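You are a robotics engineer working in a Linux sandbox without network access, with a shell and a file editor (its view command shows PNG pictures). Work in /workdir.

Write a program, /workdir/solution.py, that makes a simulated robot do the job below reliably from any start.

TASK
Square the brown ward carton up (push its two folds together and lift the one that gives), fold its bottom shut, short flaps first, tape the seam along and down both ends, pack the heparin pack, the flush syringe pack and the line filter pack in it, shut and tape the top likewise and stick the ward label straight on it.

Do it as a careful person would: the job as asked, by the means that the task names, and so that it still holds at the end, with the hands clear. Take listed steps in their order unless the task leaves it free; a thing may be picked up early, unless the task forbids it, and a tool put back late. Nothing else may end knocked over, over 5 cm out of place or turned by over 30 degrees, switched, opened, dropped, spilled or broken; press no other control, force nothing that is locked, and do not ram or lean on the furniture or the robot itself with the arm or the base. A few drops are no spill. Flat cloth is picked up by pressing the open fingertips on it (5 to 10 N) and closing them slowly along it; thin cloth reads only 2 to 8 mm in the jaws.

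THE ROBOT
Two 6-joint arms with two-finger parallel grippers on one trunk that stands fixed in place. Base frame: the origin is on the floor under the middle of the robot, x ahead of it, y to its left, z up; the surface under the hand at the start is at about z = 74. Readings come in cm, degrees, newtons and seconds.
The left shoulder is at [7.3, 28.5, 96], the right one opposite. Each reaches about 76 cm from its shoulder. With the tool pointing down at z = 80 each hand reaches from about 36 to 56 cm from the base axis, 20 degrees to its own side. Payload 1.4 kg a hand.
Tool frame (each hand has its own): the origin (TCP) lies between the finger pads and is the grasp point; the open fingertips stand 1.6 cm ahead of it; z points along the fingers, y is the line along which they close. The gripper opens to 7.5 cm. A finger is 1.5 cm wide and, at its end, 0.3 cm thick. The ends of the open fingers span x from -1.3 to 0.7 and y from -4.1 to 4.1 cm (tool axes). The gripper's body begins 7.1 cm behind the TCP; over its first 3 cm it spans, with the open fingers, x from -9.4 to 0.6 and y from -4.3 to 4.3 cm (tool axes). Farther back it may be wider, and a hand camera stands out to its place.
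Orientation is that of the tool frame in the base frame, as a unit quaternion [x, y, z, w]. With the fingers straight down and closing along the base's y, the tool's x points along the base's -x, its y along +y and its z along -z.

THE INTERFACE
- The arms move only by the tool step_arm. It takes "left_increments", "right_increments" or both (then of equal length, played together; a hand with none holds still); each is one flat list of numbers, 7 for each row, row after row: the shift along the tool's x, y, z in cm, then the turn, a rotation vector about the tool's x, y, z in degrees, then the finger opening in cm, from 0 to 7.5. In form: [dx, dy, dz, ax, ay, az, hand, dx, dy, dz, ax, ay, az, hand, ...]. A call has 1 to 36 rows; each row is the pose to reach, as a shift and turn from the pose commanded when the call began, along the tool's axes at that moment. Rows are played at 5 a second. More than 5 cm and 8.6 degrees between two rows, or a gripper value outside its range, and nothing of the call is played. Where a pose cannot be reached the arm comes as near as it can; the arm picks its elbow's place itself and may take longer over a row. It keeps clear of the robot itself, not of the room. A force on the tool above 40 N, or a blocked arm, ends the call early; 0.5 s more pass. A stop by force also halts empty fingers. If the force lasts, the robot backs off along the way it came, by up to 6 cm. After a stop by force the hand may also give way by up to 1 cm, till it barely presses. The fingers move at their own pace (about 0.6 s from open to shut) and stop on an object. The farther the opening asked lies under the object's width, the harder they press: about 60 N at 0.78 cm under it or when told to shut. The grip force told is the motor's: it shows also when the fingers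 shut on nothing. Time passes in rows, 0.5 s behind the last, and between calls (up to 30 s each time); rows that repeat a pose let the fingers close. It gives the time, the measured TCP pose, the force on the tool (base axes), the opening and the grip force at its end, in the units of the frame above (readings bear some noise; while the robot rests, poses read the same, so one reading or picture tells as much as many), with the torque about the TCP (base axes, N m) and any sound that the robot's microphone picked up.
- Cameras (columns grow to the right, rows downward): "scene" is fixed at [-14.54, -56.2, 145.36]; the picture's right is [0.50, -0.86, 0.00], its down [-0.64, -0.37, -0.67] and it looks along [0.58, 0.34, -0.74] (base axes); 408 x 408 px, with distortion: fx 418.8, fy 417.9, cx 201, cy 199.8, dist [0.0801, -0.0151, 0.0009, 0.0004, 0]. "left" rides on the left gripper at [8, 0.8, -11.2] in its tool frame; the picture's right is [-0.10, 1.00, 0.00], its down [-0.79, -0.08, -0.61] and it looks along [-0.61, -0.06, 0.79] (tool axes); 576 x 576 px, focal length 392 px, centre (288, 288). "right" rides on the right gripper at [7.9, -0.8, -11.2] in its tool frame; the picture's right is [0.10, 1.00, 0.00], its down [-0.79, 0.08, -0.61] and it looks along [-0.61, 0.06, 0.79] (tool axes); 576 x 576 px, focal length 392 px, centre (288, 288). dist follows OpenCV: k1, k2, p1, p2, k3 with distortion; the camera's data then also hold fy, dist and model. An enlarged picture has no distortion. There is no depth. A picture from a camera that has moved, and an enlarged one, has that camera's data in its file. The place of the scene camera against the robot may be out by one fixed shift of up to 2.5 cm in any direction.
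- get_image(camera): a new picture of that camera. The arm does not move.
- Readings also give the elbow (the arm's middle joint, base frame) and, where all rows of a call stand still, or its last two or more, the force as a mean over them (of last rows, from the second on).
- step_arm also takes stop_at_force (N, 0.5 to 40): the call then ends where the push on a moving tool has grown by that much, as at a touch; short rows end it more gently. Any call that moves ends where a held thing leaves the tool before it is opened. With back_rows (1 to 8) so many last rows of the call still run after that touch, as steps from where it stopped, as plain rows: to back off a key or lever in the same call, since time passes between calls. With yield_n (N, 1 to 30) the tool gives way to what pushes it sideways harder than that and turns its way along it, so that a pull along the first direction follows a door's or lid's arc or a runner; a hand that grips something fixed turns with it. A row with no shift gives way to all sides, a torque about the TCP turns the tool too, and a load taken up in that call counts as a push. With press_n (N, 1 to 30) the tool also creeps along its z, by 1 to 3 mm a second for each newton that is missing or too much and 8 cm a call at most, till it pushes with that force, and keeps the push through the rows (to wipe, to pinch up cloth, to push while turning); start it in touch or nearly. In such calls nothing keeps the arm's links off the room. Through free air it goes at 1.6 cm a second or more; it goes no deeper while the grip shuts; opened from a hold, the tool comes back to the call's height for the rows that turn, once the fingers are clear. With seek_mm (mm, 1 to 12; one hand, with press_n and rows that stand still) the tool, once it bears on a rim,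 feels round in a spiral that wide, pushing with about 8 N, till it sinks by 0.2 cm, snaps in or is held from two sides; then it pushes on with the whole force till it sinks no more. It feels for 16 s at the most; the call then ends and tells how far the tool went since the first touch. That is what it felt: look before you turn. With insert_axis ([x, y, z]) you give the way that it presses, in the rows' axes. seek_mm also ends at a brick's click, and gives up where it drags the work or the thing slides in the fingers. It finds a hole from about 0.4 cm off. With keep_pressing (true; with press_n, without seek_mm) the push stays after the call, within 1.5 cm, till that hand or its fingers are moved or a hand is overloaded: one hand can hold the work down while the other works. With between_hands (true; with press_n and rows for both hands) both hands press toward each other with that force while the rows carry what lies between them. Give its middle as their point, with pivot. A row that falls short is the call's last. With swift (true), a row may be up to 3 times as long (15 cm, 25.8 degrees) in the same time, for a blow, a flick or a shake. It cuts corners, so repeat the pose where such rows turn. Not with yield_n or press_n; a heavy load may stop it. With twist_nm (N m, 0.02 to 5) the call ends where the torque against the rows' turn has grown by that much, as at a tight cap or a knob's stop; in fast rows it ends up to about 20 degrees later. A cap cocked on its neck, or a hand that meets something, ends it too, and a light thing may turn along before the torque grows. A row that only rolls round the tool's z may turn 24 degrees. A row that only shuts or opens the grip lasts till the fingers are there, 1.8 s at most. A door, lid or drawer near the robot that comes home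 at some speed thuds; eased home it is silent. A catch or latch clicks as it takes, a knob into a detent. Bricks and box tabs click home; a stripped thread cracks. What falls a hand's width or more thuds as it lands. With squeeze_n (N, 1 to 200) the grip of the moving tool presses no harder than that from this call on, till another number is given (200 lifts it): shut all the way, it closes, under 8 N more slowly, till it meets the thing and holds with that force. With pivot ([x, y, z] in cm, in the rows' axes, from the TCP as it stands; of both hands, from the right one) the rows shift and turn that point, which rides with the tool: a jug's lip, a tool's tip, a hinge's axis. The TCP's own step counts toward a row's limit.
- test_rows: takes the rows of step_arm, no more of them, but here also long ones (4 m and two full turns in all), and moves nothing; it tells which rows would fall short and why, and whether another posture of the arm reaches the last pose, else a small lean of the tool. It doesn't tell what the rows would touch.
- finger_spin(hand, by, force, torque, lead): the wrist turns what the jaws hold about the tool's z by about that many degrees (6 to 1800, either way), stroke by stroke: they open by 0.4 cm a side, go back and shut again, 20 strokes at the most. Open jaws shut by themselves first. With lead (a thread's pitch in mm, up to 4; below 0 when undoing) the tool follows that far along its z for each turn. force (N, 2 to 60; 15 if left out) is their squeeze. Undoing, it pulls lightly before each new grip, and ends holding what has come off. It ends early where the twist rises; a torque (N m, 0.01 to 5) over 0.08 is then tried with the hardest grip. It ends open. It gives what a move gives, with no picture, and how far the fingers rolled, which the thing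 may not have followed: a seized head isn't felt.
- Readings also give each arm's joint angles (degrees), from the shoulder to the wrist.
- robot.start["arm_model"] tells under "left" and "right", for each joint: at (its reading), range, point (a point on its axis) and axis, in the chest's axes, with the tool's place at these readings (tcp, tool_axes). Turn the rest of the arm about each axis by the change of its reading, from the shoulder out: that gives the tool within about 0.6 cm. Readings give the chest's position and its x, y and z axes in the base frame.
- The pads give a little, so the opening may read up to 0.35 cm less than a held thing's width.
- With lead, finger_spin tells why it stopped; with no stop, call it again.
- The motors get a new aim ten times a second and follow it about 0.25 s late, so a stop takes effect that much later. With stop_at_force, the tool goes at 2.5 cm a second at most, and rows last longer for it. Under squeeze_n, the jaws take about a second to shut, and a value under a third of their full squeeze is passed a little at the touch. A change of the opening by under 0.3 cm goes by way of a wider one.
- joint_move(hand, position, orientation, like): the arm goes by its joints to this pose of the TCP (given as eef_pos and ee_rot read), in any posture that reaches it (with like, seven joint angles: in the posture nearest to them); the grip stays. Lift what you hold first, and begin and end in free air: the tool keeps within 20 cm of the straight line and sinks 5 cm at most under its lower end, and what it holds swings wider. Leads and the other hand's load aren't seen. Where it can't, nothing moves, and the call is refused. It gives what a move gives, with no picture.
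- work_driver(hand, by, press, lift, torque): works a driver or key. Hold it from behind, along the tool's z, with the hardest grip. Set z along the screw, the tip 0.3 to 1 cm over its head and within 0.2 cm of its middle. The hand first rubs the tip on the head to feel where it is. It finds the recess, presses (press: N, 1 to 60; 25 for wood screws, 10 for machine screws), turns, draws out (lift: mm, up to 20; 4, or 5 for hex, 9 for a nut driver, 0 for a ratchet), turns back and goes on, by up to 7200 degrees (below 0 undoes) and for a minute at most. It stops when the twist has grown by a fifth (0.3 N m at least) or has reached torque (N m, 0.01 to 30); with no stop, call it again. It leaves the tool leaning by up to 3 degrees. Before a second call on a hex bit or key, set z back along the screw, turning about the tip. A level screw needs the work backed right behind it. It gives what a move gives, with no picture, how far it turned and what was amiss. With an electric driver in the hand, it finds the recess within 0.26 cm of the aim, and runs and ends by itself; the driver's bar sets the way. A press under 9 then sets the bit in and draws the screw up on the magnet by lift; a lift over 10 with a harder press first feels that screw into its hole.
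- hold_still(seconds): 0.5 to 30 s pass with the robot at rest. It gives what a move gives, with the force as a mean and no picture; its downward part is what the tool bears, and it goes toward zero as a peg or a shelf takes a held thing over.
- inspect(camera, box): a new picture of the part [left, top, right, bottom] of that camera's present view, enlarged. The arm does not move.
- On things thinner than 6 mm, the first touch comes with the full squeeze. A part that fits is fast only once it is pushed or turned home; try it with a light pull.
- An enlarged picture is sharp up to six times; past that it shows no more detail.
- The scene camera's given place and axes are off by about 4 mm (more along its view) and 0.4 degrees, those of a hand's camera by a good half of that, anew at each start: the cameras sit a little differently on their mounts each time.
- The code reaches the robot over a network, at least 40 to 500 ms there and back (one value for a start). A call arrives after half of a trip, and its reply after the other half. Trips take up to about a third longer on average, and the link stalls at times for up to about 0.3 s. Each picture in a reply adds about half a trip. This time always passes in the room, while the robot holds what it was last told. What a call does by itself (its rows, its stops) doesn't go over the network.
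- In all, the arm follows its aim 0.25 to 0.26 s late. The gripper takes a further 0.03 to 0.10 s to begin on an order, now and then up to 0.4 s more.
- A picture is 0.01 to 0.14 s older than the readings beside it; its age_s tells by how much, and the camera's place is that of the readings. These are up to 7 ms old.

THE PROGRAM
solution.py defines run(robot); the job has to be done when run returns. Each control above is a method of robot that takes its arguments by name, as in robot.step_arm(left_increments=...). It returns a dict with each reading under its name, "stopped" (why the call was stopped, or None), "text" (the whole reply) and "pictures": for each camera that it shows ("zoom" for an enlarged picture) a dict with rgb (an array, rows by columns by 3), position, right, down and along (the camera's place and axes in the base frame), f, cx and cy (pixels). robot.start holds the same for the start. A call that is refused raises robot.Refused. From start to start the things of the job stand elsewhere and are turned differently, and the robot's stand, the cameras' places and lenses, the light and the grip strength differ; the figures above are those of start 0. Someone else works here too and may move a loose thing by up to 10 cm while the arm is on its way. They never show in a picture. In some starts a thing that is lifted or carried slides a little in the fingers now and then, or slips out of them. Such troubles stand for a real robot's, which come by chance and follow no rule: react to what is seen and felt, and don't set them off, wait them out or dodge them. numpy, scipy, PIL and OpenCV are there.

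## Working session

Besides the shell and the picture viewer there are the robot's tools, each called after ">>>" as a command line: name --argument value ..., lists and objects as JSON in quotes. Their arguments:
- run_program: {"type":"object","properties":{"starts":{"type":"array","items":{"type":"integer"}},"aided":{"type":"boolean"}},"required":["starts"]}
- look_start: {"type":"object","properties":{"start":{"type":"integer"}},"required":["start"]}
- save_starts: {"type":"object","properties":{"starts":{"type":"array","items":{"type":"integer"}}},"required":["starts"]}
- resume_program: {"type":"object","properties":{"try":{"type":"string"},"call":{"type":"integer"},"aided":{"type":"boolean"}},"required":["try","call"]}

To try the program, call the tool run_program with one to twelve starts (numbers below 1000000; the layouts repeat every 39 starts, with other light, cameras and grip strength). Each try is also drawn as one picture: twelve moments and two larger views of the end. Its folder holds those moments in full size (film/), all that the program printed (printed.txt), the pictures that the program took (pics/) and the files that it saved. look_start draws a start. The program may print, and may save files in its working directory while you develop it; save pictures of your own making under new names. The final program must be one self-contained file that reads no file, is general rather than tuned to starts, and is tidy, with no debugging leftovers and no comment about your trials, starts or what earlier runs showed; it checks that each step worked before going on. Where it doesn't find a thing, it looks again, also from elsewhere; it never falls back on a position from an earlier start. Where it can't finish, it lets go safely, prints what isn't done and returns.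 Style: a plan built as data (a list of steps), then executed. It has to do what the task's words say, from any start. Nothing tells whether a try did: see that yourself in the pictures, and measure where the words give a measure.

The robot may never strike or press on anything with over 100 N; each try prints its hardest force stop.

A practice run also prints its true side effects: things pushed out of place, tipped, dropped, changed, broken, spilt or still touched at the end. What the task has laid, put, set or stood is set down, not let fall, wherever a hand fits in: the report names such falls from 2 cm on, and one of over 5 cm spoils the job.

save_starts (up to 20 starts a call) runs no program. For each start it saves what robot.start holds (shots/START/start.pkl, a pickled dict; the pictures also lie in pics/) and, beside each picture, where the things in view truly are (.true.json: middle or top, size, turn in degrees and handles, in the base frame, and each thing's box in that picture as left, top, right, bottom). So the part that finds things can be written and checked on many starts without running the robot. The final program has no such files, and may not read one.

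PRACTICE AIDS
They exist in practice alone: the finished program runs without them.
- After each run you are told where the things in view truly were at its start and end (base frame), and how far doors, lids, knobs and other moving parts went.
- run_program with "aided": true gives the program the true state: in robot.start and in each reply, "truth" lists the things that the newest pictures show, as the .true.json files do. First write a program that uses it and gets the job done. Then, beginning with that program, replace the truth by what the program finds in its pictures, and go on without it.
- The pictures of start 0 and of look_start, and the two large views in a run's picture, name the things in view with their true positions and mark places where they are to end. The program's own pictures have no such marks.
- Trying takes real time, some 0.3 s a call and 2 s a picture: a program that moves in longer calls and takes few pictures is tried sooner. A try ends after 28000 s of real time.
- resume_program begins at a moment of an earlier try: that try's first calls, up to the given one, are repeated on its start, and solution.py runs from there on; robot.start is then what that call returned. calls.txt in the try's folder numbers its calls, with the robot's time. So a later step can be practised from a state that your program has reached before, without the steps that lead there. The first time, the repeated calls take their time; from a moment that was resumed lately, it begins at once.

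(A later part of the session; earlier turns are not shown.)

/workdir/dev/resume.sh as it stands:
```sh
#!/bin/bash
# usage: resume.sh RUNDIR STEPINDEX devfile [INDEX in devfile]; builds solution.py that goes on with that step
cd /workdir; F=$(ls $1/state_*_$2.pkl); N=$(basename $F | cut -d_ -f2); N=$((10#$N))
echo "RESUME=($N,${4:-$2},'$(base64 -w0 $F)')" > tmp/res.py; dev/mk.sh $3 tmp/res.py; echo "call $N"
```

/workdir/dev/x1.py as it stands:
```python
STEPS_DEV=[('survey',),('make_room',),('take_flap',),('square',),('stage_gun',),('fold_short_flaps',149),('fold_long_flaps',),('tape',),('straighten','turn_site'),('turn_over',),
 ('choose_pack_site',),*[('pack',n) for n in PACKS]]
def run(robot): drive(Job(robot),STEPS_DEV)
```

```bash
cd /workdir; dev/resume.sh runs/074_start22 12 dev/x1.py 10; cat src/d_vision.py src/e_things.py
```

```text
call 276


# ---------------------------------------------------------------- pictures

def ramp(value, low, high):
    return np.clip((value - low) / (high - low), 0, 1)


def sample(image, pixels, outside=0.0):
    pixels = np.asarray(pixels, np.float32)
    return cv2.remap(image, pixels[..., 0], pixels[..., 1], cv2.INTER_LINEAR, borderValue=outside)


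class View:
    """A hand camera's picture, split by colour. The hand truly stands a little off its reading: self.error tells how."""

    def __init__(self, picture, hand, read, width, other_balls, calibration, tables):
        self.hand, self.tool, self.rgb = hand, calibration.true(hand, read), picture['rgb']
        given = Pose(picture['position'], np.column_stack([picture[k] for k in ('right', 'down', 'along')]))
        self.camera = self.tool @ calibration.mount(hand, read.inverse() @ given)
        self.focal, self.centre = picture['f'], np.array([picture['cx'], picture['cy']])
        self.eye, self.error, self.offset = self.camera, np.zeros(6), calibration.offset.copy()
        self.slopes = calibration.slopes(hand, self.tool, self.camera)
        red, green, blue = cv2.split(np.log(cv2.GaussianBlur(self.rgb.astype(np.float32), (0, 0), 0.8) + 1))
        warm, cool, light = red - green, blue - green, (red + green + blue) / 3
        greenish = (warm + cool < -0.12) & (warm < 0) & (cool > -0.3) & (light > 3.8)
        if greenish.sum() > 4000 or hand not in tables:
            tables.setdefault(hand, []).append([np.median(part[greenish]) if greenish.any() else usual
                                                for part, usual in ((warm, -0.12), (cool, -0.09), (light, 4.7))])
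        table = np.median(tables[hand], axis=0).astype(np.float32)
        warm, cool, self.light = warm - table[0], cool - table[1], light - table[2]
        self.orange, lit = warm - cool, ramp(self.light, -1.25, -0.95)
        self.colour = {
            'table': ramp(np.hypot(warm, cool), 0.13, 0.07) * lit,
            'card': ramp(warm, 0.17, 0.27) * ramp(cool + 0.1 * warm, -0.11, -0.19) * ramp(warm + cool, 0.45, 0.33) * lit,
            'tape': ramp(self.orange, 0.8, 0.95) * ramp(cool, -0.25, -0.35) * ramp(self.light, -2.3, -2),
            'red': ramp(warm + cool, 0.42, 0.6) * lit,
            'green': ramp(warm + cool, -0.2, -0.4) * ramp(cool, 0, -0.1) * lit,
            'blue': ramp(cool - warm, 0.25, 0.45) * ramp(cool, 0.15, 0.25) * lit,
            'white': ramp(np.hypot(warm - 0.17, cool - 0.05), 0.17, 0.11) * ramp(self.light, -0.3, -0.1),
            'dark': 1 - ramp(self.light, -0.85, -0.6)}
        self.colour['pack'] = (1 - self.colour['table']) * (1 - self.colour['card']) * ramp(self.light, -0.85, -0.6)
        plain = self.colour['table'] + self.colour['card'] + self.colour['tape'] + self.colour['red'] < 0.5
        robot = (self.paint([box.corners() for box in TRUNK.values()]) | self.blot(other_balls, 1.5)) & plain
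        fingers = self.blot(arm_balls(hand, self.tool, width)[:20], 1.3) & (self.light < -0.7)
        fingers[430:, 40:540] = 1
        robot = cv2.morphologyEx(robot | fingers, cv2.MORPH_OPEN, np.ones((3, 3)))
        self.open = 1 - cv2.dilate(robot, np.ones((5, 5))).astype(np.float32)

    def blot(self, balls, margin):
        canvas = np.zeros(self.light.shape, np.uint8)
        for ball, place in zip(balls, self.camera.local(balls[:, :3])):
            if place[2] > ball[3] + 1:
                middle = np.clip(self.centre + self.focal * place[:2] / place[2], -5000, 5000)
                radius = self.focal * (ball[3] + margin) * np.linalg.norm(place) / place[2] ** 2 + 8
                cv2.circle(canvas, tuple(int(k) for k in middle), int(min(radius, 3000)), 1, -1)
        return canvas

    def true(self, pose, error=None):
        """Where something that rides on the hand truly is."""
        error = self.error if error is None else error
        return pose.turned(error[:3], self.tool.p) + error[3:]

    def adjust(self, error):
        self.error = np.array(error)
        self.eye = self.true(self.camera)

    def project(self, points, error=None):
        local = (self.eye if error is None else self.true(self.camera, error)).local(points)
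        return self.centre + self.focal * local[..., :2] / np.maximum(local[..., 2:], 1)

    def ground(self, pixels, height):
        """Where the rays through these pixels meet a level plane."""
        rays = np.insert((np.asarray(pixels, float) - self.centre) / self.focal, 2, 1, axis=-1) @ self.eye.R.T
        return self.eye.p + rays * ((height - self.eye.p[2]) / np.minimum(rays[..., 2:], -0.05))

    def outline(self, corners):
        """The outline of a convex body in the picture, cut off in front of the lens."""
        local = self.eye.local(corners)
        front, behind = local[local[:, 2] > 2], local[local[:, 2] <= 2]
        if len(behind) and len(front):
            share = (front[:, None, 2:] - 2) / (front[:, None, 2:] - behind[None, :, 2:])
            front = np.vstack([front, (front[:, None] + (behind[None] - front[:, None]) * share).reshape(-1, 3)])
        return cv2.convexHull(np.float32(self.centre + self.focal * front[:, :2] / front[:, 2:]))[:, 0] if len(front) else None

    def paint(self, bodies, scale=1, inks=None):
        canvas = np.zeros((self.rgb.shape[0] // scale, self.rgb.shape[1] // scale), np.uint8)
        for k, outline in enumerate(map(self.outline, bodies)):
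            if outline is not None:
                cv2.fillConvexPoly(canvas, np.int32((outline + 0.5) * 16 / scale - 8), inks[k] if inks else 1, shift=4)
        return canvas

    def evidence(self, colour, scale, screens=()):
        """For each pixel of a smaller picture, how much it speaks for (+1) or against (-1) this colour."""
        size = self.rgb.shape[1] // scale, self.rgb.shape[0] // scale
        evidence = cv2.resize((2 * self.colour[colour] - 1) * self.open, size, interpolation=cv2.INTER_AREA)
        return np.where(self.paint([box.corners() for box in screens], scale), np.maximum(evidence, 0), evidence)

    def without(self, boxes):
        """The same view with the pale pixels of these boxes taken out."""
        view, pale = copy(self), cv2.dilate(np.uint8(self.colour['pack'] > 0.5), np.ones((3, 3)))
        view.open = self.open * (1 - self.paint([box.corners() for box in boxes]) * pale)
        return view


def agreement(views, parts, screens=()):
    """How many points of the parts' outline the pictures bear out, and their share of those in view."""
    marks = np.vstack([edge_marks(view, parts, 3, screens) for view in views])
    found = marks[marks[:, 8] == 0, 7] > 0
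    return found.sum(), found.sum() / max(1, len(found))


def edge_marks(view, parts, reach, screens=()):
    """Points on the visible edges of the (colour, box) parts, and where the picture has the edge, up to 'reach' pixels off.

    Gives rows of: two corner numbers, the share between them, the edge's normal, the place found and a weight."""
    eye, corners = view.eye, [box.corners() for _, box in parts]
    covered = {colour: view.paint([c for c, part in zip(corners, parts) if part[0] == colour]).astype(np.float32) for colour, _ in parts}
    steps, marks, first = np.arange(-reach - 3, reach + 4), [], 0
    for (colour, box), points in zip(parts, corners):
        first += len(points)
        depth, pixels = eye.local(points)[:, 2], view.project(points)
        if depth.min() < 1.5:
            continue
        hull = cv2.convexHull(np.float32(pixels), returnPoints=False)[:, 0]
        rows = [(i, j, (k + 0.5) / count) for i, j in zip(hull, np.roll(hull, -1))
                for count in [min(60, int(np.linalg.norm(pixels[i] - pixels[j]) / 7 + 0.4))] for k in range(count)]
        if not rows:
            continue
        rows = np.array(rows)
        i, j, share = rows[:, 0].astype(int), rows[:, 1].astype(int), rows[:, 2:]
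        spots = points[i] + (points[j] - points[i]) * share
        place, along = view.project(spots), pixels[j] - pixels[i]
        normal = along[:, ::-1] * [1, -1] / np.linalg.norm(along, axis=1)[:, None]
        normal *= np.sign(((place - pixels.mean(axis=0)) * normal).sum(axis=1))[:, None]
        line = place[:, None] + normal[:, None] * steps[None, :, None]
        clear = sample(view.open, line) > 0.9
        seen = clear[:, reach:reach + 7].all(axis=1)
        for other in [part[1] for part in parts if part[1] is not box and type(part[1]) is Box] + list(screens):
            seen &= ~other.hides(eye.p, spots)
        inner = sample(covered[colour], line[:, reach + 6:reach + 7])[:, 0] > 0.5
        profile = np.where(inner[:, None], sample(view.light, line) * 5, sample(view.colour[colour], line))
        fall = sum(profile[:, 3 - k:len(steps) - 3 - k] - profile[:, 3 + k:len(steps) - 3 + k] for k in (1, 2, 3)) / 3
        fall = np.where(inner[:, None], np.minimum(np.abs(fall), 0.5) + 0.05 * np.abs(fall), fall)
        fall *= clear[:, :-6] & clear[:, 6:]
        best = np.argmax(fall * (1 - 0.3 * (steps[3:-3] / reach) ** 2), axis=1)
        weight = (fall.max(axis=1) > 0.3) * np.where(inner, 0.4 * (reach < 9), 1)
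        found = place + normal * (best - reach)[:, None]
        marks.append(np.column_stack([i + first - len(points), j + first - len(points), share, normal, found, weight, inner])[seen])
    return np.vstack(marks) if marks else np.zeros((0, 9))


class Fit:
    """Fits the numbers of a model so that its edges lie on those of the pictures; with a calibration, also the views' errors."""

    def __init__(self, views, model, guess, spread, calibration=None, reaches=(14, 9, 6, 4, 3), screens=(), start=None):
        self.views, self.model, count = views, model, len(guess)
        state = np.concatenate([guess if start is None else start] + [view.error for view in views]).astype(float)
        prior, firmness = np.array(guess, float), np.diag(np.array(spread, float) ** -2)
        if calibration:
            links = np.vstack([view.slopes for view in views])
            doubt = calibration.doubt + np.diag(calibration.DRIFT ** 2)
            expected = np.concatenate([view.slopes @ (calibration.offset - view.offset) for view in views])
            scatter = links @ doubt @ links.T + np.diag(np.tile(calibration.EACH_VIEW, len(views)) ** 2)
            prior, firmness = np.r_[prior, expected], block_diag(firmness, np.linalg.inv(scatter))
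        free = len(prior)
        for reach in reaches:
            parts = model(state[:count])
            marks = [edge_marks(view, parts, reach, screens) for view in views]
            weight = np.vstack(marks)[:, 7]
            miss = self.misses(state, marks)
            slopes = np.column_stack([(self.misses(state + step, marks) - miss) / 0.01 for step in np.eye(len(state))[:free] * 0.01])
            for _ in range(4):
                trust = weight / (1 + (miss / (0.4 * reach)) ** 2) ** 1.5 / 16
                curvature = slopes.T * trust @ slopes + firmness
                state[:free] -= np.linalg.solve(curvature, slopes.T * trust @ miss + firmness @ (state[:free] - prior))
                miss = self.misses(state, marks)
            for view, error in zip(views, state[count:].reshape(-1, 6)):
                view.adjust(error)
        left = np.linalg.inv(curvature)
        self.values, self.doubt = state[:count], np.sqrt(np.diag(left))[:count]
        self.count, self.match = agreement(views, model(self.values), screens)
        if calibration:
            gain = doubt @ links.T @ np.linalg.inv(scatter)
            self.learned = calibration.offset + gain @ (state[count:] - expected), doubt - gain @ (scatter - left[count:, count:]) @ gain.T

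    def misses(self, state, marks):
        count = len(state) - 6 * len(self.views)
        corners, misses = np.vstack([box.corners() for _, box in self.model(state[:count])]), []
        for view, error, rows in zip(self.views, state[count:].reshape(-1, 6), marks):
            one, two = corners[rows[:, 0].astype(int)], corners[rows[:, 1].astype(int)]
            misses.append(((view.project(one + (two - one) * rows[:, 2:3], error) - rows[:, 5:7]) * rows[:, 3:5]).sum(axis=1))
        return np.concatenate(misses)


def climb(score, start, steps, rounds=5):
    """A pattern search for the highest score."""
    here, steps = np.array(start, float), np.array(steps, float)
    best = score(here)
    for _ in range(rounds):
        for _ in range(12):
            before = here
            for step in np.diag(steps)[steps > 0]:
                for trial in (here + step, here - step):
                    value = score(trial)
                    if value > best:
                        here, best = trial, value
                        break
            if here is before:
                break
            value = score(2 * here - before)
            if value > best:
                here, best = 2 * here - before, value
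        steps = steps / 2
    return best, here


LENS, SIGHT = np.array([8, 0, -11.2]), unit([-0.25, 0, 1])


class Eyes(Mover):
    def __init__(self, robot):
        super().__init__(robot)
        self.tables = {}

    def look(self, *hands):
        return [View(self.call('get_image', camera=hand)['pictures'][hand], hand, self.read(hand), self.width(hand),
                     arm_balls(OTHER[hand], self.pose(OTHER[hand]), self.width(OTHER[hand])), self.calibration, self.tables)
                for hand in hands]

    def learn(self, fit):
        self.calibration.offset, self.calibration.doubt = fit.learned
        for hand in SIDE:
            self.take_stock(hand)

    def watch(self, hand, target, distance=32, pitch=70, opening=None, facing=ZERO):
        """Takes a picture with the target well in view; if it faces one way, from that side."""
        def poses(choice):
            return [placing(target, choice[0], LENS + SIGHT * choice[1])]

        rolls = range(-105, 106, 15) if facing.any() else range(-60, 61, 30)
        choices = [(cost + abs(more) * 0.06 + 8 * facing @ R @ SIGHT, (R, distance + more)) for more in (-10, -5, 0, 5, 10, 18)
                   for cost, R in postures(hand, target, range(-30, 31, 15), range(30, 91, 10), rolls, pitch)]
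        self.travel(hand, *poses(self.choose(hand, choices, poses, enough=3, opening=opening)), opening)
        return self.look(hand)


# ---------------------------------------------------------------- the things of the job, as (colour, box) parts about a foot on the table

PACKS = {'heparin pack': ('blue', (10, 5.2, 4.2)), 'flush syringe pack': ('green', (13, 4.6, 3.6)), 'line filter pack': ('red', (7.5, 5, 4))}
HUB = np.array([3.8, 0.8, 5.4])
SHAPES = {
    'flat carton': [('card', Box(Pose([0, 0, 0.2]), (36.7, 25.3, 0.3))),
                    ('card', Box(Pose([-7.45, 0, 1.1]), (21.8, 25.3, 0.3))),
                    ('card', Box(Pose([10.95, 0, 0.85], turn(Y * 2)), (14.8, 25.3, 0.3)))],
    'tape gun': [('red', Box(Pose([-9.5, -1.75, 2.9]), (11.6, 2.2, 3.0))),
                 ('dark', Drum(Pose([14.15, -5, 2.9]), (2.4, 2.4, 5.2))),
                 ('tape', Box(level(11.0, -1.5, 2.9, -58), (6.6, 0.1, 4.8))),
                 ('tape', Drum(Pose(HUB - Z * 2.5), (10.5, 10.5, 4.8))),
                 ('red', Drum(Pose(HUB), (7, 7, 0.1)))],
    'ward label': [('dark', Box(Pose([0, 2.6, 3.7]), (11.6, 11.2, 7.4))),
                   ('white', Box(Pose([0, 0, 7.5]), (7.6, 11.4, 0.05)))],
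    **{name: [('pack', Box(Pose(Z * size[2] / 2), size))] for name, (_, size) in PACKS.items()}}
BALLS = {name: np.vstack([box.balls() for _, box in parts]) for name, parts in SHAPES.items()}
MARKS = {'flat carton': ('card', 0.8), 'tape gun': ('red', HUB[2]), 'ward label': ('dark', 5),
         **{name: (colour, size[2] - 0.7) for name, (colour, size) in PACKS.items()}}


def foot(place):
    return level(place[0], place[1], TABLE, place[2])


def parts_of(name, place):
    """The parts of a thing that has this pose, or lies at this (x, y, yaw)."""
    frame = place if isinstance(place, Pose) else foot(place)
    return [(colour, type(box)(frame @ box.pose, box.size)) for colour, box in SHAPES[name]]


class Cover:
    """Scores how well parts cover the pixels of their colours."""

    def __init__(self, views, colours, scale=4, screens=()):
        self.views, self.colours, self.scale = views, list(colours), scale
        self.evidence = [[view.evidence(colour, scale, screens) for colour in self.colours] for view in views]

    def sums(self, parts):
        """The evidence under the parts, and how many pixels that can be seen they cover."""
        total = area = 0
        corners = [box.corners() for _, box in parts]
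        for view, evidence in zip(self.views, self.evidence):
            canvas = view.paint(corners, self.scale, [1 + self.colours.index(colour) for colour, _ in parts])
            left, top, width, height = cv2.boundingRect(canvas)
            window = np.s_[top:top + height, left:left + width]
            for k, layer in enumerate(evidence):
                under = layer[window][canvas[window] == k + 1]
                total, area = total + under.sum(), area + np.abs(under).sum()
        return total, area


def blobs(views, colour, height):
    """The middles and areas (cm2) of the patches of a colour, taken to lie at this height over the table."""
    found = []
    for view in views:
        mask = cv2.morphologyEx(np.uint8(view.colour[colour] * view.open > 0.5), cv2.MORPH_OPEN, np.ones((2, 2)))
        _, _, stats, middles = cv2.connectedComponentsWithStats(mask)
        for pixels, middle in zip(stats[1:, 4], middles[1:]):
            if pixels > 12:
                here, right, down = view.ground([middle, middle + [1, 0], middle + [0, 1]], TABLE + height)
                if np.linalg.norm(here - view.eye.p) < 80:
                    found.append((here, pixels * abs(cross(right - here, down - here)[2])))
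    return sorted(found, key=lambda blob: -blob[1])


def search(views, name, allowed, guess=None, screens=()):
    """The place (x, y, yaw) at which a thing explains the pictures best, and the share of its pixels that agree."""
    colour, height = MARKS[name]
    least = {'card': 60, 'dark': 15}.get(colour, 12 if name == 'tape gun' else 0.4)
    seeds = []
    for spot, area in blobs(views, colour, height):
        if area > least and allowed(spot) and all(np.linalg.norm(spot - seed) > 3 for seed in seeds):
            seeds.append(spot)
    anchor = HUB[:2] if name == 'tape gun' else np.zeros(2)
    cover = Cover(views, {colour for colour, _ in SHAPES[name]}, 2 if name in PACKS else 4, screens)

    def placed(values):
        return np.r_[values[:2] - turn(Z * values[2])[:2, :2] @ anchor, values[2]]

    def score(values):
        return cover.sums(parts_of(name, placed(values)))[0]

    period = 360 if name in ('tape gun', 'ward label') else 180
    starts = [(*seed[:2], yaw) for seed in seeds[:7] for yaw in range(0, period, 30)]
    tries = sorted((climb(score, start, (2.5, 2.5, 15), 1) for start in starts), key=lambda pair: -pair[0])[:6]
    starts = [values for _, values in tries] + ([] if guess is None else [np.r_[level(*guess[:2], 0, guess[2]).at(*anchor, 0)[:2], guess[2]]])
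    best = None
    for total, values in (climb(score, start, (1.2, 1.2, 8), 3) for start in starts):
        parts = parts_of(name, placed(values))
        share = 0.5 + 0.5 * total / max(1, cover.sums(parts)[1])
        if name in PACKS:
            bands = [(view.colour[colour] * view.paint([parts[0][1].corners()])).sum() for view in views]
            total *= min(1, sum(bands) / (0.04 * max(total, 1) * 4))
        askew = name == 'flat carton' and guess is not None and abs(wrap(values[2] - guess[2], 180)) > 50
        if total > 30 and allowed(values) and not askew and (best is None or total * share ** 4 > best[0]):
            best = total * share ** 4, placed(values), share
    return best and best[1:]


# ---------------------------------------------------------------- the table and what stands on it for good

CELL = 0.5
GRID = np.stack(np.meshgrid(np.arange(-30, 110, CELL), np.arange(-100, 70, CELL), [TABLE], indexing='ij'), axis=-1)[:, :, 0]


def floor_plan(views):
    """For each cell of the table's plane: whether any view shows bare table there, and whether any shows white."""
    bare, white = np.zeros((2, *GRID.shape[:2]), np.float32)
    for view in views:
        pixels = view.project(GRID)
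        near = (view.eye.local(GRID)[..., 2] > 5) & (np.linalg.norm(GRID - view.camera.p, axis=2) < 80)
        for plan, colour in ((bare, 'table'), (white, 'white')):
            np.maximum(plan, sample(view.colour[colour] * view.open, pixels) * near, out=plan)
    bare = cv2.morphologyEx(np.uint8(bare > 0.6), cv2.MORPH_OPEN, np.ones((5, 5)))
    _, patches, stats, _ = cv2.connectedComponentsWithStats(bare)
    bare = (stats[patches, 4] * CELL ** 2 > 80) & (patches > 0)
    return bare, (white > 0.5) & ~bare


class Desk:
    """The table's frame (x away from the robot, y to the left), its edges, the walls behind and to the left, and the leaflet."""

    def __init__(self, views, carton):
        bare, white = floor_plan(views)
        cells = GRID[bare]
        rim = GRID[bare & (cv2.dilate(np.uint8(white), np.ones((5, 5))) > 0)]

        def straight(yaw):
            return sum((rim @ axis > np.percentile(cells @ axis, 99.8) - 1.5).sum() for axis in (heading(yaw), heading(yaw + 90)))

        self.yaw = max(np.arange(-50, 51) + bearing(carton), key=straight)
        self.frame = level(0, 0, TABLE, self.yaw)
        (self.front, _, _), (self.back, self.left, _) = np.percentile(self.frame.local(cells), (0.1, 99.9), axis=0)
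        self.boxes = {'left wall': Box(self.frame @ Pose([0, self.left + 21, 50]), (400, 40, 100)),
                      'back wall': Box(self.frame @ Pose([self.back + 21, 0, 50]), (40, 400, 100)),
                      'leaflet': self.leaflet(np.float32(white) - bare, self.frame.local([*carton[:2], 0]))}

    def margin(self, points):
        """How far the points lie inside the table's edges."""
        x, y, _ = np.moveaxis(self.frame.local(points), -1, 0)
        return np.min([x - self.front, self.back - x, self.left - y], axis=0)

    def leaflet(self, whiteness, carton):
        """It stands like a tent behind the carton: a straight white foot with bare table before it and beside it."""
        spots = np.stack(np.meshgrid(*[np.arange(-26, 26.1, CELL)] * 2, [0], indexing='ij'), axis=-1)[:, :, 0]
        depth, side, _ = np.moveaxis(self.frame.local(GRID), 2, 0)
        possible = (depth < self.back - 8) & (depth > carton[0] + 10) & (abs(side - carton[1]) < 28)
        yaws, scores = np.arange(-24, 25, 3) + self.yaw, []
        for yaw in yaws:
            x, y, _ = np.moveaxis(spots @ turn(Z * yaw), 2, 0)
            kernel = np.where(abs(y) < 21, np.sign(x) * (abs(x) < 3), -1.0 * ((x > 0) & (x < 5) & (abs(y) < 25)))
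            scores.append(cv2.filter2D(whiteness, -1, kernel / np.abs(kernel).sum()) * possible)
        k, i, j = np.unravel_index(np.argmax(scores), np.shape(scores))
        return Box(level(*GRID[i, j], yaws[k]) @ Pose(ZERO, turn(Y * 20)) @ Pose([8, 0, 10]), (16, 43, 37))


# ---------------------------------------------------------------- the carton once it stands

WALLS = {'near': (0, 11, 15, 0), 'inner': (90, 7.5, 22, 0.4), 'far': (180, 11, 15, 0), 'outer': (270, 7.5, 22, 0.4)}
FLAP, CARD = 7.5, 0.35
ON_FLAPS, ON_BOTTOM = 17.8, 10.8
# For each flap: the hand that twists it in, how far, and its grips in the flap's frame with their costs.
PINCHES = {wall: ('right', 52, [(abs(lean - 20) * 0.01 + abs(along) * 0.05, Pose([0, along * s, 6], axes([0, s * sin(lean), -cos(lean)], y=-X * s)))
                                for lean in range(0, 41, 10) for along in (0, -2, -4)]) for wall, s in (('far', 1), ('near', -1))}
PINCHES.update({wall: ('left', 83, [(abs(pitch - 15) * 0.02, Pose([0, -9.3 * s, 5.8], turn(Z * -90 * s) @ pointing(180, pitch)))
                                    for pitch in range(0, 41, 5)]) for wall, s in (('inner', 1), ('outer', -1))})


class Carton:
    """Its frame lies on the upper rim, with x toward the end near the left arm and y toward the robot.

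    The values are x, y, yaw, how far it is out of square, and how far the four upper flaps are folded in."""

    def __init__(self, values, height):
        self.values, self.height = np.array(values, float), height
        self.frame = level(values[0], values[1], TABLE + height, values[2])
        self.folds = dict(zip(WALLS, self.values[4:]))

    def folded(self, **folds):
        return Carton([*self.values[:4], *{**self.folds, **folds}.values()], self.height)

    def hinge(self, wall):
        """A frame on the wall's upper hinge, with x outward."""
        yaw, distance, _, rise = WALLS[wall]
        to_middle, outward = (self.values[3], 0) if rise else (0, self.values[3])
        return self.frame @ level(*heading(yaw + to_middle)[:2] * distance, rise, yaw + outward)

    def flap(self, wall, fold=None):
        """The same frame turned with the flap, which runs along z."""
        return self.hinge(wall) @ Pose(ZERO, turn(Y * -(self.folds[wall] if fold is None else fold)))

    def boxes(self):
        boxes = {}
        for wall, (_, _, width, rise) in WALLS.items():
            tall = self.height + rise
            boxes['carton %s wall' % wall] = Box(self.hinge(wall) @ Pose(Z * -tall / 2), (CARD, width + 0.2, tall))
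            boxes['carton %s flap' % wall] = Box(self.flap(wall) @ Pose(Z * (FLAP / 2 - 0.1)), (CARD, width - 0.6, FLAP))
        return boxes

    def parts(self):
        return [('card', box) for box in self.boxes().values()]
```

```bash
cd /workdir; cat src/f_scene.py src/g_slide.py src/k_turn.py dev/harness.py
```

```text
# ---------------------------------------------------------------- keeping track of things

POSTS = [('right', -68, 19, 98, 98, 0), ('left', -32, 34, 106, 70, 0), ('right', -25, 21, 100, 92, 25), ('right', 15, 26, 104, 78, -25),
         ('right', 12, 32, 110, 62, 0), ('right', -55, 24, 103, 80, 0), ('left', -52, 34, 107, 70, 20), ('left', -60, 26, 102, 86, -20)]
MORE_POSTS = [('left', 0, 22, 99, 94, 0), ('left', -15, 27, 104, 76, 0), ('left', 5, 27, 104, 76, 0), ('left', -30, 26, 100, 92, 0),
              ('left', 25, 27, 104, 76, 0), ('left', -40, 42, 106, 62, 0), ('right', -90, 22, 100, 90, 0), ('right', -40, 30, 104, 76, 0),
              ('right', 0, 40, 104, 66, 0)]


class Scene(Eyes):
    def __init__(self, robot):
        super().__init__(robot)
        self.places, self.desk, self.carton = {}, None, None

    def put(self, name, place):
        """Notes where a thing lies on the table; None, if it no longer does."""
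        self.places.pop(name, None)
        self.things = {key: box for key, box in self.things.items() if not key.startswith(name)}
        if place is not None:
            self.places[name] = np.array(place, float)
            self.things.update({'%s %d' % (name, k): box for k, (_, box) in enumerate(parts_of(name, place))})

    def stand(self, carton):
        self.carton = carton
        self.things = {key: box for key, box in self.things.items() if not key.startswith('carton')}
        if carton:
            self.things.update(carton.boxes())

    def screens(self):
        return list(self.carton.boxes().values()) if self.carton else []

    def spot(self, views, name):
        """Looks for a thing in the pictures, on this job's part of the table."""
        def allowed(point):
            point = [point[0], point[1], TABLE]
            near = name not in self.places or np.hypot(*(self.places[name][:2] - point[:2])) < 26
            return near and self.desk.margin(point) > -2 and (name not in PACKS or self.desk.frame.local(point)[1] > self.desk.border + 15)

        if name in PACKS:
            others = [parts_of(other, place)[0][1] for other, place in self.places.items() if other in PACKS and other != name]
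            views = [view.without(others) for view in views]
        found = search(views, name, allowed, self.places.get(name), self.screens())
        if not found or found[1] < (0.8 if name in PACKS else 0.68):
            return None
        period = 360 if name in ('tape gun', 'ward label') else 180
        usual = self.places[name][2] if name in self.places else self.desk.yaw + 90
        return np.r_[found[0][:2], usual + wrap(found[0][2] - usual, period)]

    def refine(self, views, fresh):
        """Fits all things to the pictures, starting from these fresh places. False, if the pictures do not bear those out."""
        guess = {**self.places, **fresh}

        def model(values):
            return [part for name, place in zip(guess, values.reshape(-1, 3)) for part in parts_of(name, place)]

        spread = [(3, 3, 10) if name in fresh else (1, 1, 3) for name in guess]
        fit = Fit(views, model, np.ravel(list(guess.values())), np.ravel(spread), self.calibration, screens=self.screens())
        places, doubts = (dict(zip(guess, numbers.reshape(-1, 3))) for numbers in (fit.values, fit.doubt))
        for name in fresh:
            others = [box for other in places if other != name for _, box in parts_of(other, places[other]) if type(box) is Box]
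            count, share = agreement(views, parts_of(name, places[name]), self.screens() + others)
            if count < 12 or share < 0.45 or doubts[name][2] > 5:
                return False
        self.learn(fit)
        for name, place in places.items():
            self.put(name, place)
        return True

    def survey(self):
        self.things, views = {'what may stand on the table': Box(Pose([50, 0, 80]), (200, 200, 12))}, []
        for hand, *numbers in POSTS:
            self.travel(hand, post(hand, *numbers), 0)
            views += self.look(hand)
        more = list(MORE_POSTS)
        while not self.map_table(views):
            free = [(hand, *numbers) for hand, *numbers in more if self.gauge(hand)([post(hand, *numbers)])[0] > 1]
            if not free:
                raise Trouble('could not find: ' + ', '.join(name for name in SHAPES if name not in self.places))
            for hand, *numbers in free[:2]:
                more.remove((hand, *numbers))
                self.travel(hand, post(hand, *numbers))
                views += self.look(hand)

    def map_table(self, views):
        """Finds the table and all the things in the pictures; True, if none is missing."""
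        found = search(views, 'flat carton', lambda point: True)
        if not found:
            return False
        fit = Fit(views, lambda place: parts_of('flat carton', place), found[0], (5, 5, 10), self.calibration, (40, 28, 18, 10, 6, 4, 3))
        self.desk, self.places = Desk(views, fit.values), {}
        self.things.update(self.desk.boxes)
        views = [view.without(self.desk.boxes.values()) for view in views]
        self.places['flat carton'] = np.r_[fit.values[:2], self.desk.yaw + 90 + wrap(fit.values[2] - self.desk.yaw - 90, 180)]
        for name in ['tape gun', 'ward label', *PACKS, *PACKS]:
            self.places.pop(name, None)
            place = self.spot(views, name)
            if place is not None:
                self.places[name] = place
            elif name not in PACKS:
                return False
            if name == 'tape gun':
                self.desk.border = self.desk.frame.local(carried(foot(place), BALLS[name])[:, :3])[:, 1].min() - 7
        if len(self.places) < len(SHAPES):
            return False
        self.things = {**self.desk.boxes, 'other work': Box(self.desk.frame @ Pose([60, self.desk.border - 30, 0]), (200, 60, 18))}
        return self.refine(views, dict(self.places))

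    def middle(self, name):
        return foot(self.places[name]).at(Z * MARKS[name][1])

    def locate(self, name, hand, views=()):
        """Finds a thing anew: in these pictures, else by looking for it from farther and farther off. Returns how far it has moved."""
        before, views = self.places[name], list(views)
        for eye, distance in [(None, 0)] * bool(views) + [(hand, 34), (hand, 50), (OTHER[hand], 50), (hand, 62), (OTHER[hand], 62)]:
            if eye:
                if eye != hand:
                    self.rest(hand)
                views += self.watch(eye, self.middle(name), distance + 10 * (name == 'flat carton'))
                if eye != hand:
                    self.rest(eye)
            latest = [view.without(self.desk.boxes.values()) for view in views[-2:]]
            place = self.spot(latest, name)
            if place is not None and self.refine(latest, {name: place}):
                return max(np.hypot(*(self.places[name] - before)[:2]), abs(self.places[name][2] - before[2]) / 6)
        raise Trouble('the %s is nowhere to be seen' % name)

    def fit_carton(self, views, carton, loose):
        """Fits a standing carton to the pictures; loose is how far its flaps may be from where they are expected."""
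        guess, spread = carton.values, np.array([5, 5, 15, 1 + loose] + [0.5 + loose] * 4)
        screens = [box for name in self.places for _, box in parts_of(name, self.places[name]) if type(box) is Box]
        cover = Cover(views, ['card'], screens=screens)

        def model(values):
            return Carton(values, carton.height).parts()

        def covered(values):
            return cover.sums(model(values))[0] - 40 * (((values - guess) / spread) ** 2).sum()

        starts = guess + np.outer((0, -15, 15), np.eye(8)[2])
        _, values = max((climb(covered, start, (3, 3, 10, 0, 0, 0, 0, 0), 2) for start in starts), key=lambda pair: pair[0])
        fit = Fit(views, model, guess, spread, self.calibration, screens=screens, start=climb(covered, values, spread / 3, 2)[1])
        print('   carton', fit.values.round(1), fit.count, round(fit.match, 2), carton_miss(fit.values))  #dev
        return fit

    def find_carton(self, *others, loose=4):
        """Looks at the standing carton with both hands, and from other places if that is not enough.

        Others are further shapes that it may have, if a flap did not go as it should. Returns the views."""
        views = []
        for distance, pitch in ((44, 55), (36, 75), (52, 35)):
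            for hand in SIDE:
                views += self.watch(hand, self.carton.frame.at(0, 0, -1), distance, pitch)
            fits = []
            for carton in (self.carton, *others):
                if not fits or fits[0][0].match < 0.9:
                    fits.append((self.fit_carton(views[-4:], carton, loose), carton.height))
            fit, height = max(fits, key=lambda pair: pair[0].match)
            if fit.count > 50 and fit.match > 0.72 and max(fit.doubt[:3] / (1, 1, 2.5)) < 1:
                self.learn(fit)
                self.stand(Carton(fit.values, height))
                return views
        raise Trouble('the carton is not standing where it was')


# ---------------------------------------------------------------- sliding things over the table under a fingertip

STEPS = [(i, j) for i in (-1, 0, 1) for j in (-1, 0, 1) if i or j]
SHIFTS = np.stack(np.meshgrid(*[np.arange(-33, 33.1, 1.5)] * 2, [0], indexing='ij'), axis=-1)[:, :, 0]
PRESS_SPOTS = {'flat carton': [(x, y, 1.1) for x in (-8, 0, 9) for y in (-4, 4)], 'tape gun': [HUB + heading(a) * 2.4 for a in range(0, 360, 90)],
               **{name: [np.array([s * (size[0] / 2 - 2.2), 0, size[2]]) for s in (0, -1, 1)] for name, (_, size) in PACKS.items()}}


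class Slider(Scene):
    def slide_way(self, name, accept):
        """The frames along the easiest way to a place that is accepted."""
        start = foot(self.places[name])
        balls, obstacles = carried(start, BALLS[name]), Obstacles({**self.things, **(TRUNK if name in PACKS else {})}, (name,))
        gaps = np.array([obstacles.gaps((balls + np.insert(row, 3, 0, axis=1)[:, None]).reshape(-1, 4)).min(axis=0).reshape(len(row), -1).min(axis=1)
                         for row in SHIFTS])
        spots = start.p + SHIFTS
        reach = np.min([np.linalg.norm(spots - shoulder(hand) * [1, 1, 0] - Z * TABLE, axis=2) for hand in SIDE], axis=0)
        toll = 1 + 12 * ramp(gaps, 2.5, 0) + 200 * ramp(gaps, 0, -4) + 500 * ((self.desk.margin(spots) < 4) | (reach > 69))
        cost, home = np.full(gaps.shape, np.inf), (len(gaps) // 2,) * 2
        cost[home] = 0
        for _ in range(70):
            around = np.pad(cost, 1, constant_values=np.inf)
            cost = np.min([cost] + [np.roll(around, step, (0, 1))[1:-1, 1:-1] + toll * np.hypot(*step) for step in STEPS], axis=0)
        for cell in zip(*np.unravel_index(np.argsort(cost, axis=None), cost.shape)):
            if cost[cell] < 450 and (gaps[cell] > 1.5 or cell == home) and accept(start + SHIFTS[cell]):
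                cells = [cell]
                while cells[-1] != home:
                    cells.append(min((tuple(np.clip(np.add(cells[-1], step), 0, len(cost) - 1)) for step in STEPS), key=cost.__getitem__))
                shifts = np.array([SHIFTS[cell] for cell in cells[::-1]])
                shifts[1:-1] = (shifts[:-2] + shifts[1:-1] + shifts[2:]) / 3
                return [start + shift for shift in shifts]
        return None

    def slide_poses(self, frames, choice):
        spot, R = choice
        return [placing(frame.at(spot), frame.R @ frames[0].R.T @ R, TIP) for frame in frames]

    def slide_choice(self, name, frames, **options):
        """The hand, and its spot on the thing and its axes, that suit this way best; and the room they leave."""
        flat, results = name == 'flat carton', []
        keys = [frames[k] for k in sorted({0, len(frames) // 3, 2 * len(frames) // 3, len(frames) - 1})]
        for hand in SIDE:
            point = frames[len(frames) // 2].p
            if flat:
                ways = postures(hand, point, (-40, -20, 0, 20, 40), (55, 70)) + postures(hand, point, (0,), (90,), range(-90, 91, 30))
            else:
                ways = postures(hand, point, (-36, -18, 0, 18, 36), (48, 54, 66, 80, 95), (-90, -45, 0, 45, 90), 66)
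            # A wide thing follows best when it is pressed at its front; a pack, which may tip, in its middle.
            costs = [0.4 * abs(spot[0]) if name in PACKS else 0.04 * (frames[0].at(spot) - frames[-1].at(spot)) @ frames[0].R @ unit(spot)
                     for spot in PRESS_SPOTS[name]]
            choices = [(cost + more, (spot, R)) for cost, R in ways for more, spot in zip(costs, PRESS_SPOTS[name])]
            results.append((*self.best(hand, choices, lambda choice: [pose + Z * 0.5 for pose in self.slide_poses(keys, choice)], enough=1.8,
                                       opening=OPEN * flat, skip=(name, 'table')[:1 + flat], other=arm_balls(OTHER[hand], REST[OTHER[hand]], 0), **options), hand))
        _, choice, room, _, hand = max(results, key=lambda result: result[0])
        return hand, choice, room

    def slide(self, name, frames, force):
        """Slides a thing along the frames and finds it anew. Stops short where no hand can follow."""
        hand, choice, room = self.slide_choice(name, frames)
        while room < 0.3 and len(frames) > 4:
            frames = frames[:len(frames) * 2 // 3]
            hand, choice, room = self.slide_choice(name, frames)
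        if room < 0.1:
            raise Trouble('no hand gets at the ' + name)
        print('   slide', name, hand, frames[0].p[:2], frames[-1].p[:2], round(frames[-1].yaw - frames[0].yaw), 'room', round(room, 1))  #dev
        self.rest(OTHER[hand])
        back = Z * 3 - choice[1][:, 2] * 3
        self.arrive(hand, self.slide_poses(frames, choice)[0] + back, OPEN * (name == 'flat carton'))
        seen = self.command[hand]
        if self.locate(name, hand, self.look(hand)) > 2.5:
            return
        found = foot(self.places[name])
        error = found.at(choice[0]) - frames[0].at(choice[0])
        poses = [pose + error * (1 - k / len(frames)) for k, pose in enumerate(self.slide_poses(frames, choice))]
        if self.command[hand].gap(seen)[0] > 3:
            self.travel(hand, poses[0] + back)
        self.move(hand, poses[0] + Z * 1.8, speed=2)
        self.settle(hand, tries=1)
        sink = self.touch(hand, poses[0] + Z * 0.8, -Z) - 0.8
        ahead = [ZERO] + [unit(b.p - a.p + 1e-6) for a, b in zip(poses, poses[1:])]
        self.move(hand, *[pushing(hand, pose - Z * sink, (way * 0.35 - Z) * force) for pose, way in zip(poses, ahead)], speed=1.2, spin=3, rows=2)
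        self.move(hand, poses[-1] + Z * 1.5, poses[-1] + back, speed=1.5)
        self.put(name, (*frames[-1].p[:2], self.places[name][2] + wrap(frames[-1].yaw - frames[0].yaw)))
        self.locate(name, hand, self.look(hand))

    def shift_until(self, name, accept, force=7):
        """Slides a thing until its place is accepted; accept(frame, slack) is asked with more slack for a place yet to be reached."""
        for _ in range(5):
            if accept(foot(self.places[name]), 0):
                return
            frames = self.slide_way(name, lambda frame: accept(frame, 1))
            if not frames:
                raise Trouble('there is no way to slide the ' + name)
            self.slide(name, frames, force)
        raise Trouble('the %s does not slide where it should' % name)


# ---------------------------------------------------------------- carrying the carton between both hands

SECTION = np.array([(0, y, z) for y in (-7.7, 7.7) for z in (5.6, -12.8)])
CLAMP_FORCE, CLAMP_OPENING = 7, {'left': 5, 'right': 0}


def axle(place, roll, lift=0):
    """A level frame in the middle of the carton, when that is rolled by this angle from standing on its flaps."""
    return foot(place) + Z * (lift - (SECTION @ turn(X * roll).T)[:, 2].min())


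def on_end(hand, frame, R, roll, out):
    """A hand at its end wall. The left one turns the carton with two fingertips; the right one is only a pivot."""
    if hand == 'left':
        return frame @ placing(X * (11.2 + out), turn(X * roll) @ R, np.array([-1, 0, 1.6]))
    return frame @ placing(X * -(11.2 + out), R, TIP)


class Carrier(Taper):
    def carry(self, start, goal, first, last):
        """Clamps the carton by its end walls and carries it from start to goal, while rolling it from the first to the last angle."""
        shares = np.linspace(0, 1, 31 if first != last else 16)
        keys = [(axle(start + (goal - start) * share, first + (last - first) * share, np.interp(share, (0, 0.14, 0.86, 1), (0, 1.5, 1.5, 0))),
                 (last - first) * (share - 0.5)) for share in shares]
        ways = {'left': [(abs(pitch - 33) * 0.03 + abs(roll) * 0.01, turn(X * roll) @ pointing(180, pitch))
                         for pitch in (25, 33, 41) for roll in range(-45, 46, 15)],
                'right': [((1 - pointing(azimuth, pitch)[0, 2]) * 3 + abs(roll) * 0.003, pointing(azimuth, pitch, roll))
                          for azimuth in range(-72, 1, 6) for pitch in range(10, 61, 10) for roll in range(-100, 101, 20)]}

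        def poses(hand, R, keys, out):
            return [on_end(hand, frame, R, roll, out) for frame, roll in keys]

        chosen = {}
        for hand in SIDE:
            sweep = {'sweep': Drum(keys[len(keys) // 2][0] @ Pose(ZERO, turn(Y * 90)), (30, 30, max(2, 20 - np.linalg.norm((goal - start) * [1.2, 1.2, 0.3]))))}
            chosen[hand] = self.choose(hand, ways[hand], lambda R: poses(hand, R, keys[::len(keys) // 2], 0) + poses(hand, R, keys[::len(keys) - 1], 3),
                                       opening=CLAMP_OPENING[hand], skip=('carton', 'arm'), extra=sweep, enough=1.2)
            print('   clamp', hand, chosen[hand][:, 2], chosen[hand][:, 0])  #dev
        for hand in SIDE:
            self.travel(hand, *poses(hand, chosen[hand], keys[:1], 3), CLAMP_OPENING[hand])
        self.settle(*SIDE, tries=1)
        closing = [(2, 0), (1, 0), (0, 0), (0, 0.25), (0, 0.5), (0, 0.75), (0, 1)]
        script = [(keys[0], *step) for step in closing] + [(key, 0, 1) for key in keys] + [(keys[-1], *step) for step in closing[::-1] + [(3, 0)]]
        self.play({hand: [(pushing(hand, *poses(hand, chosen[hand], [key], out), key[0].R[:, 0] * -SIDE[hand] * CLAMP_FORCE * share), CLAMP_OPENING[hand])
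                          for key, out, share in script] for hand in SIDE})
        peek(self, 'carried')  #dev

    def straighten(self, name):
        """Brings the carton to the site of this name, if it stands off it."""
        site = getattr(self, name)
        for _ in range(3):
            here, roll = self.carton.values[:3], 180 * (self.carton.height == ON_BOTTOM)
            if np.hypot(*(here - site)[:2]) < 2.5 and abs(here[2] - site[2]) < 4.5:
                return
            self.carry(here, site, roll, roll)
            self.stand(Carton([*site, *self.carton.values[3:]], self.carton.height))
            self.find_carton()
        raise Trouble('the carton does not stay at its site')

    def turn_over(self):
        """Two quarter turns stand the carton on its taped bottom."""
        self.carry(self.carton.values[:3], self.turn_site, 0, 90)
        self.stand(None)
        self.things['carton'] = Drum(axle(self.turn_site, 90) @ Pose(ZERO, turn(Y * 90)), (27, 27, 22))
        self.carry(self.turn_site, self.turn_site, 90, 180)
        self.stand(Carton([*self.turn_site, 0, 0, 0, 0, 0], ON_BOTTOM))
        self.find_carton()


# ---- development harness
import pickle, base64, time, traceback
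from copy import deepcopy
np.set_printoptions(precision=2, suppress=True, linewidth=190)
KNOWN = ['t:', 'chest', 'stops so far', 'stopped in'] + [h + k for h in SIDE for k in ('_eef', '_ee_rot', '_ft_', '_gripper_w', '_finger_f', '_joint a', '_elbow', '_mean f', ' joints allow')]
LOG = dict(n=0, T={}, fresh=[], views=[], step='')
def note(r):
    if r.get('truth') is not None: LOG['fresh'] = []
    for t in r.get('truth') or []:
        k = t['name'].replace('brown ward carton ', ''); LOG['T'][k] = t; LOG['fresh'].append(k)
_call, _look = Arms.call, Eyes.look
def call(self, name, **kw):
    LOG['n'] += 1; r = _call(self, name, **kw); note(r); LOG['last'] = r
    if name == 'test_rows':
        if 'other arm' in r['text']: print('  ? refused', LOG['n'], [f.name for f in traceback.extract_stack()][-5:-2])
    elif name not in ('get_image', 'inspect'):
        extra = [l[:170] for l in r['text'].split('\n') if not any(l.startswith(p) for p in KNOWN)]
        if extra: print('  !', LOG['n'], extra)
        if 'other arm' in r['text']:
            A, L = (arm_balls(h, self.read(h), self.width(h)) for h in ('right', 'left')); G = cdist(A[:, :3], L[:, :3]) - A[:, None, 3] - L[None, :, 3]
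            i, j = np.unravel_index(G.argmin(), G.shape); print('  ! gap', round(G.min(), 1), i, j, [r[h + '_joint angles'] for h in ('right', 'left')])
    return r
def look(self, *hands):
    out = []
    for h in hands:
        out += _look(self, h); p = LOG['last']['pictures'][h]; P = self.read(h); O = self.pose(OTHER[h])
        LOG['views'].append(dict(n=LOG['n'], step=str(LOG['step']), job=(dict(self.places), self.carton and (self.carton.values, self.carton.height)), hand=h, pic={k: v for k, v in p.items() if k != 'rgb'}, read=(P.p, P.R), width=self.width(h), other=arm_balls(OTHER[h], O, self.width(OTHER[h])),
                                 cal=(self.calibration.offset.copy(), self.calibration.doubt.copy()), T=dict(LOG['T']), fresh=list(LOG['fresh']), tables=deepcopy(self.tables)))
    pickle.dump(LOG['views'], open('views.pkl', 'wb'))
    return out
Arms.call, Eyes.look = call, look
def truth(*tag):
    T = LOG['T']; c = T.get('brown ward carton', {}) if 'brown ward carton' in LOG['fresh'] else {}
    print(f"#{LOG['n']}", *tag, *([c['centre'], c['yaw'], c['tilt']] if c else []), ' '.join(f"{''.join(w[0] for w in k.split())}={t['now']:.0f}" for k, t in sorted(T.items()) if 'now' in t and k in LOG['fresh'] and k != 'back wall' and (abs(t['now']) > .5)))

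def peek(job, *tag, cams=('scene',)):
    seen = []
    for c in cams: job.call('get_image', camera=c); seen += LOG['fresh']
    LOG['fresh'] = seen; T = LOG['T']
    truth(*tag, *[f"{k[0]}{T[k]['centre']}" for k in ('left wall', 'right wall', 'back wall') if k in seen])
def check(job, *names):
    T = LOG['T']; out = []
    for n in names or job.places:
        try:
            if n == 'flat carton':
                a = np.array(T['left wall']['centre']); k = np.array(T['back wall']['centre']); p = np.array([*((a * 15 + k * 22) / 37)[:2], bearing(a - k)])
            else: t = T[{'tape gun': 'red tape gun'}.get(n, n)]; p = np.array([*t['centre'][:2], t['yaw']])
            d = job.places[n] - p; d[2] = wrap(d[2], 180); out.append(f'{n[:3]}{d.round(1)}')
        except KeyError: pass
    return ' '.join(out)
def carton_miss(v):
    T = LOG['T']; seen = set(k for d in LOG['views'][-2:] for k in d['fresh'])
    if not all(k in seen for k in ('left wall', 'right wall')): return ''
    a, b = np.array(T['left wall']['centre']), np.array(T['right wall']['centre'])
    return 'miss', np.r_[v[:2] - (a + b)[:2] / 2, wrap(v[2] - bearing(a - b), 180)].round(1), ' '.join(f"{''.join(w[0] for w in k.split())}={t['now']:.0f}" for k, t in sorted(T.items()) if 'now' in t and k in seen and k != 'back wall' and abs(t['now']) > 3)
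def gun_miss(job, frame, v):
    T = LOG['T']
    if not all(k in LOG['fresh'] for k in ('red tape gun', 'left wall', 'right wall')): return ''
    a, b = np.array(T['left wall']['centre']), np.array(T['right wall']['centre']); B = level(*(a + b)[:2] / 2, 0, bearing(a - b))
    return 'miss', (level(*v[:2], 0, v[2]).local(frame.at(0, 0, 2.9)) - B.local(T['red tape gun']['centre'])).round(1), T['red tape gun']['tilt']
def snapshot(job, name):
    state = {k: v for k, v in job.__dict__.items() if k not in ('robot', 'reading')}
    def plain(o):
        if isinstance(o, (Pose, Box, Desk, Carton, Calibration)): return ('@', type(o).__name__, plain(o.__dict__))
        if isinstance(o, dict): return {k: plain(v) for k, v in o.items()}
        return o
    pickle.dump((plain(state), LOG['T']), open(f"state_{LOG['n']:03d}_{name}.pkl", 'wb'))
def restore(job, blob):
    def rich(o):
        if isinstance(o, tuple) and len(o) == 3 and isinstance(o[0], str) and o[0] == '@':
            x = object.__new__(globals()[o[1]]); x.__dict__.update(rich(o[2])); return x
        if isinstance(o, dict): return {k: rich(v) for k, v in o.items()}
        return o
    state, LOG['T'] = pickle.loads(base64.b64decode(blob)); job.__dict__.update(rich(state))
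RESUME = None
def drive(job, plan, first=0):
    note(job.robot.start)
    if RESUME: restore(job, RESUME[2]); LOG['n'] = RESUME[0]; first = RESUME[1]
    for k, (name, *args) in list(enumerate(plan))[first:]:
        LOG['step'] = name; t = time.time()
        try: getattr(job, name)(*args) if isinstance(name, str) else name(job, *args)
        except Trouble as e: print('TROUBLE', LOG['n'], name, str(e)[:300], [f'{f.name}:{f.lineno}' for f in traceback.extract_tb(e.__traceback__)][1:]); return
        if isinstance(name, str): print(f"== {k} {name} #{LOG['n']} {time.time() - t:.0f}s", check(job) if name in ('survey',) else ''); snapshot(job, k + 1)
class Job(Packer): pass
```

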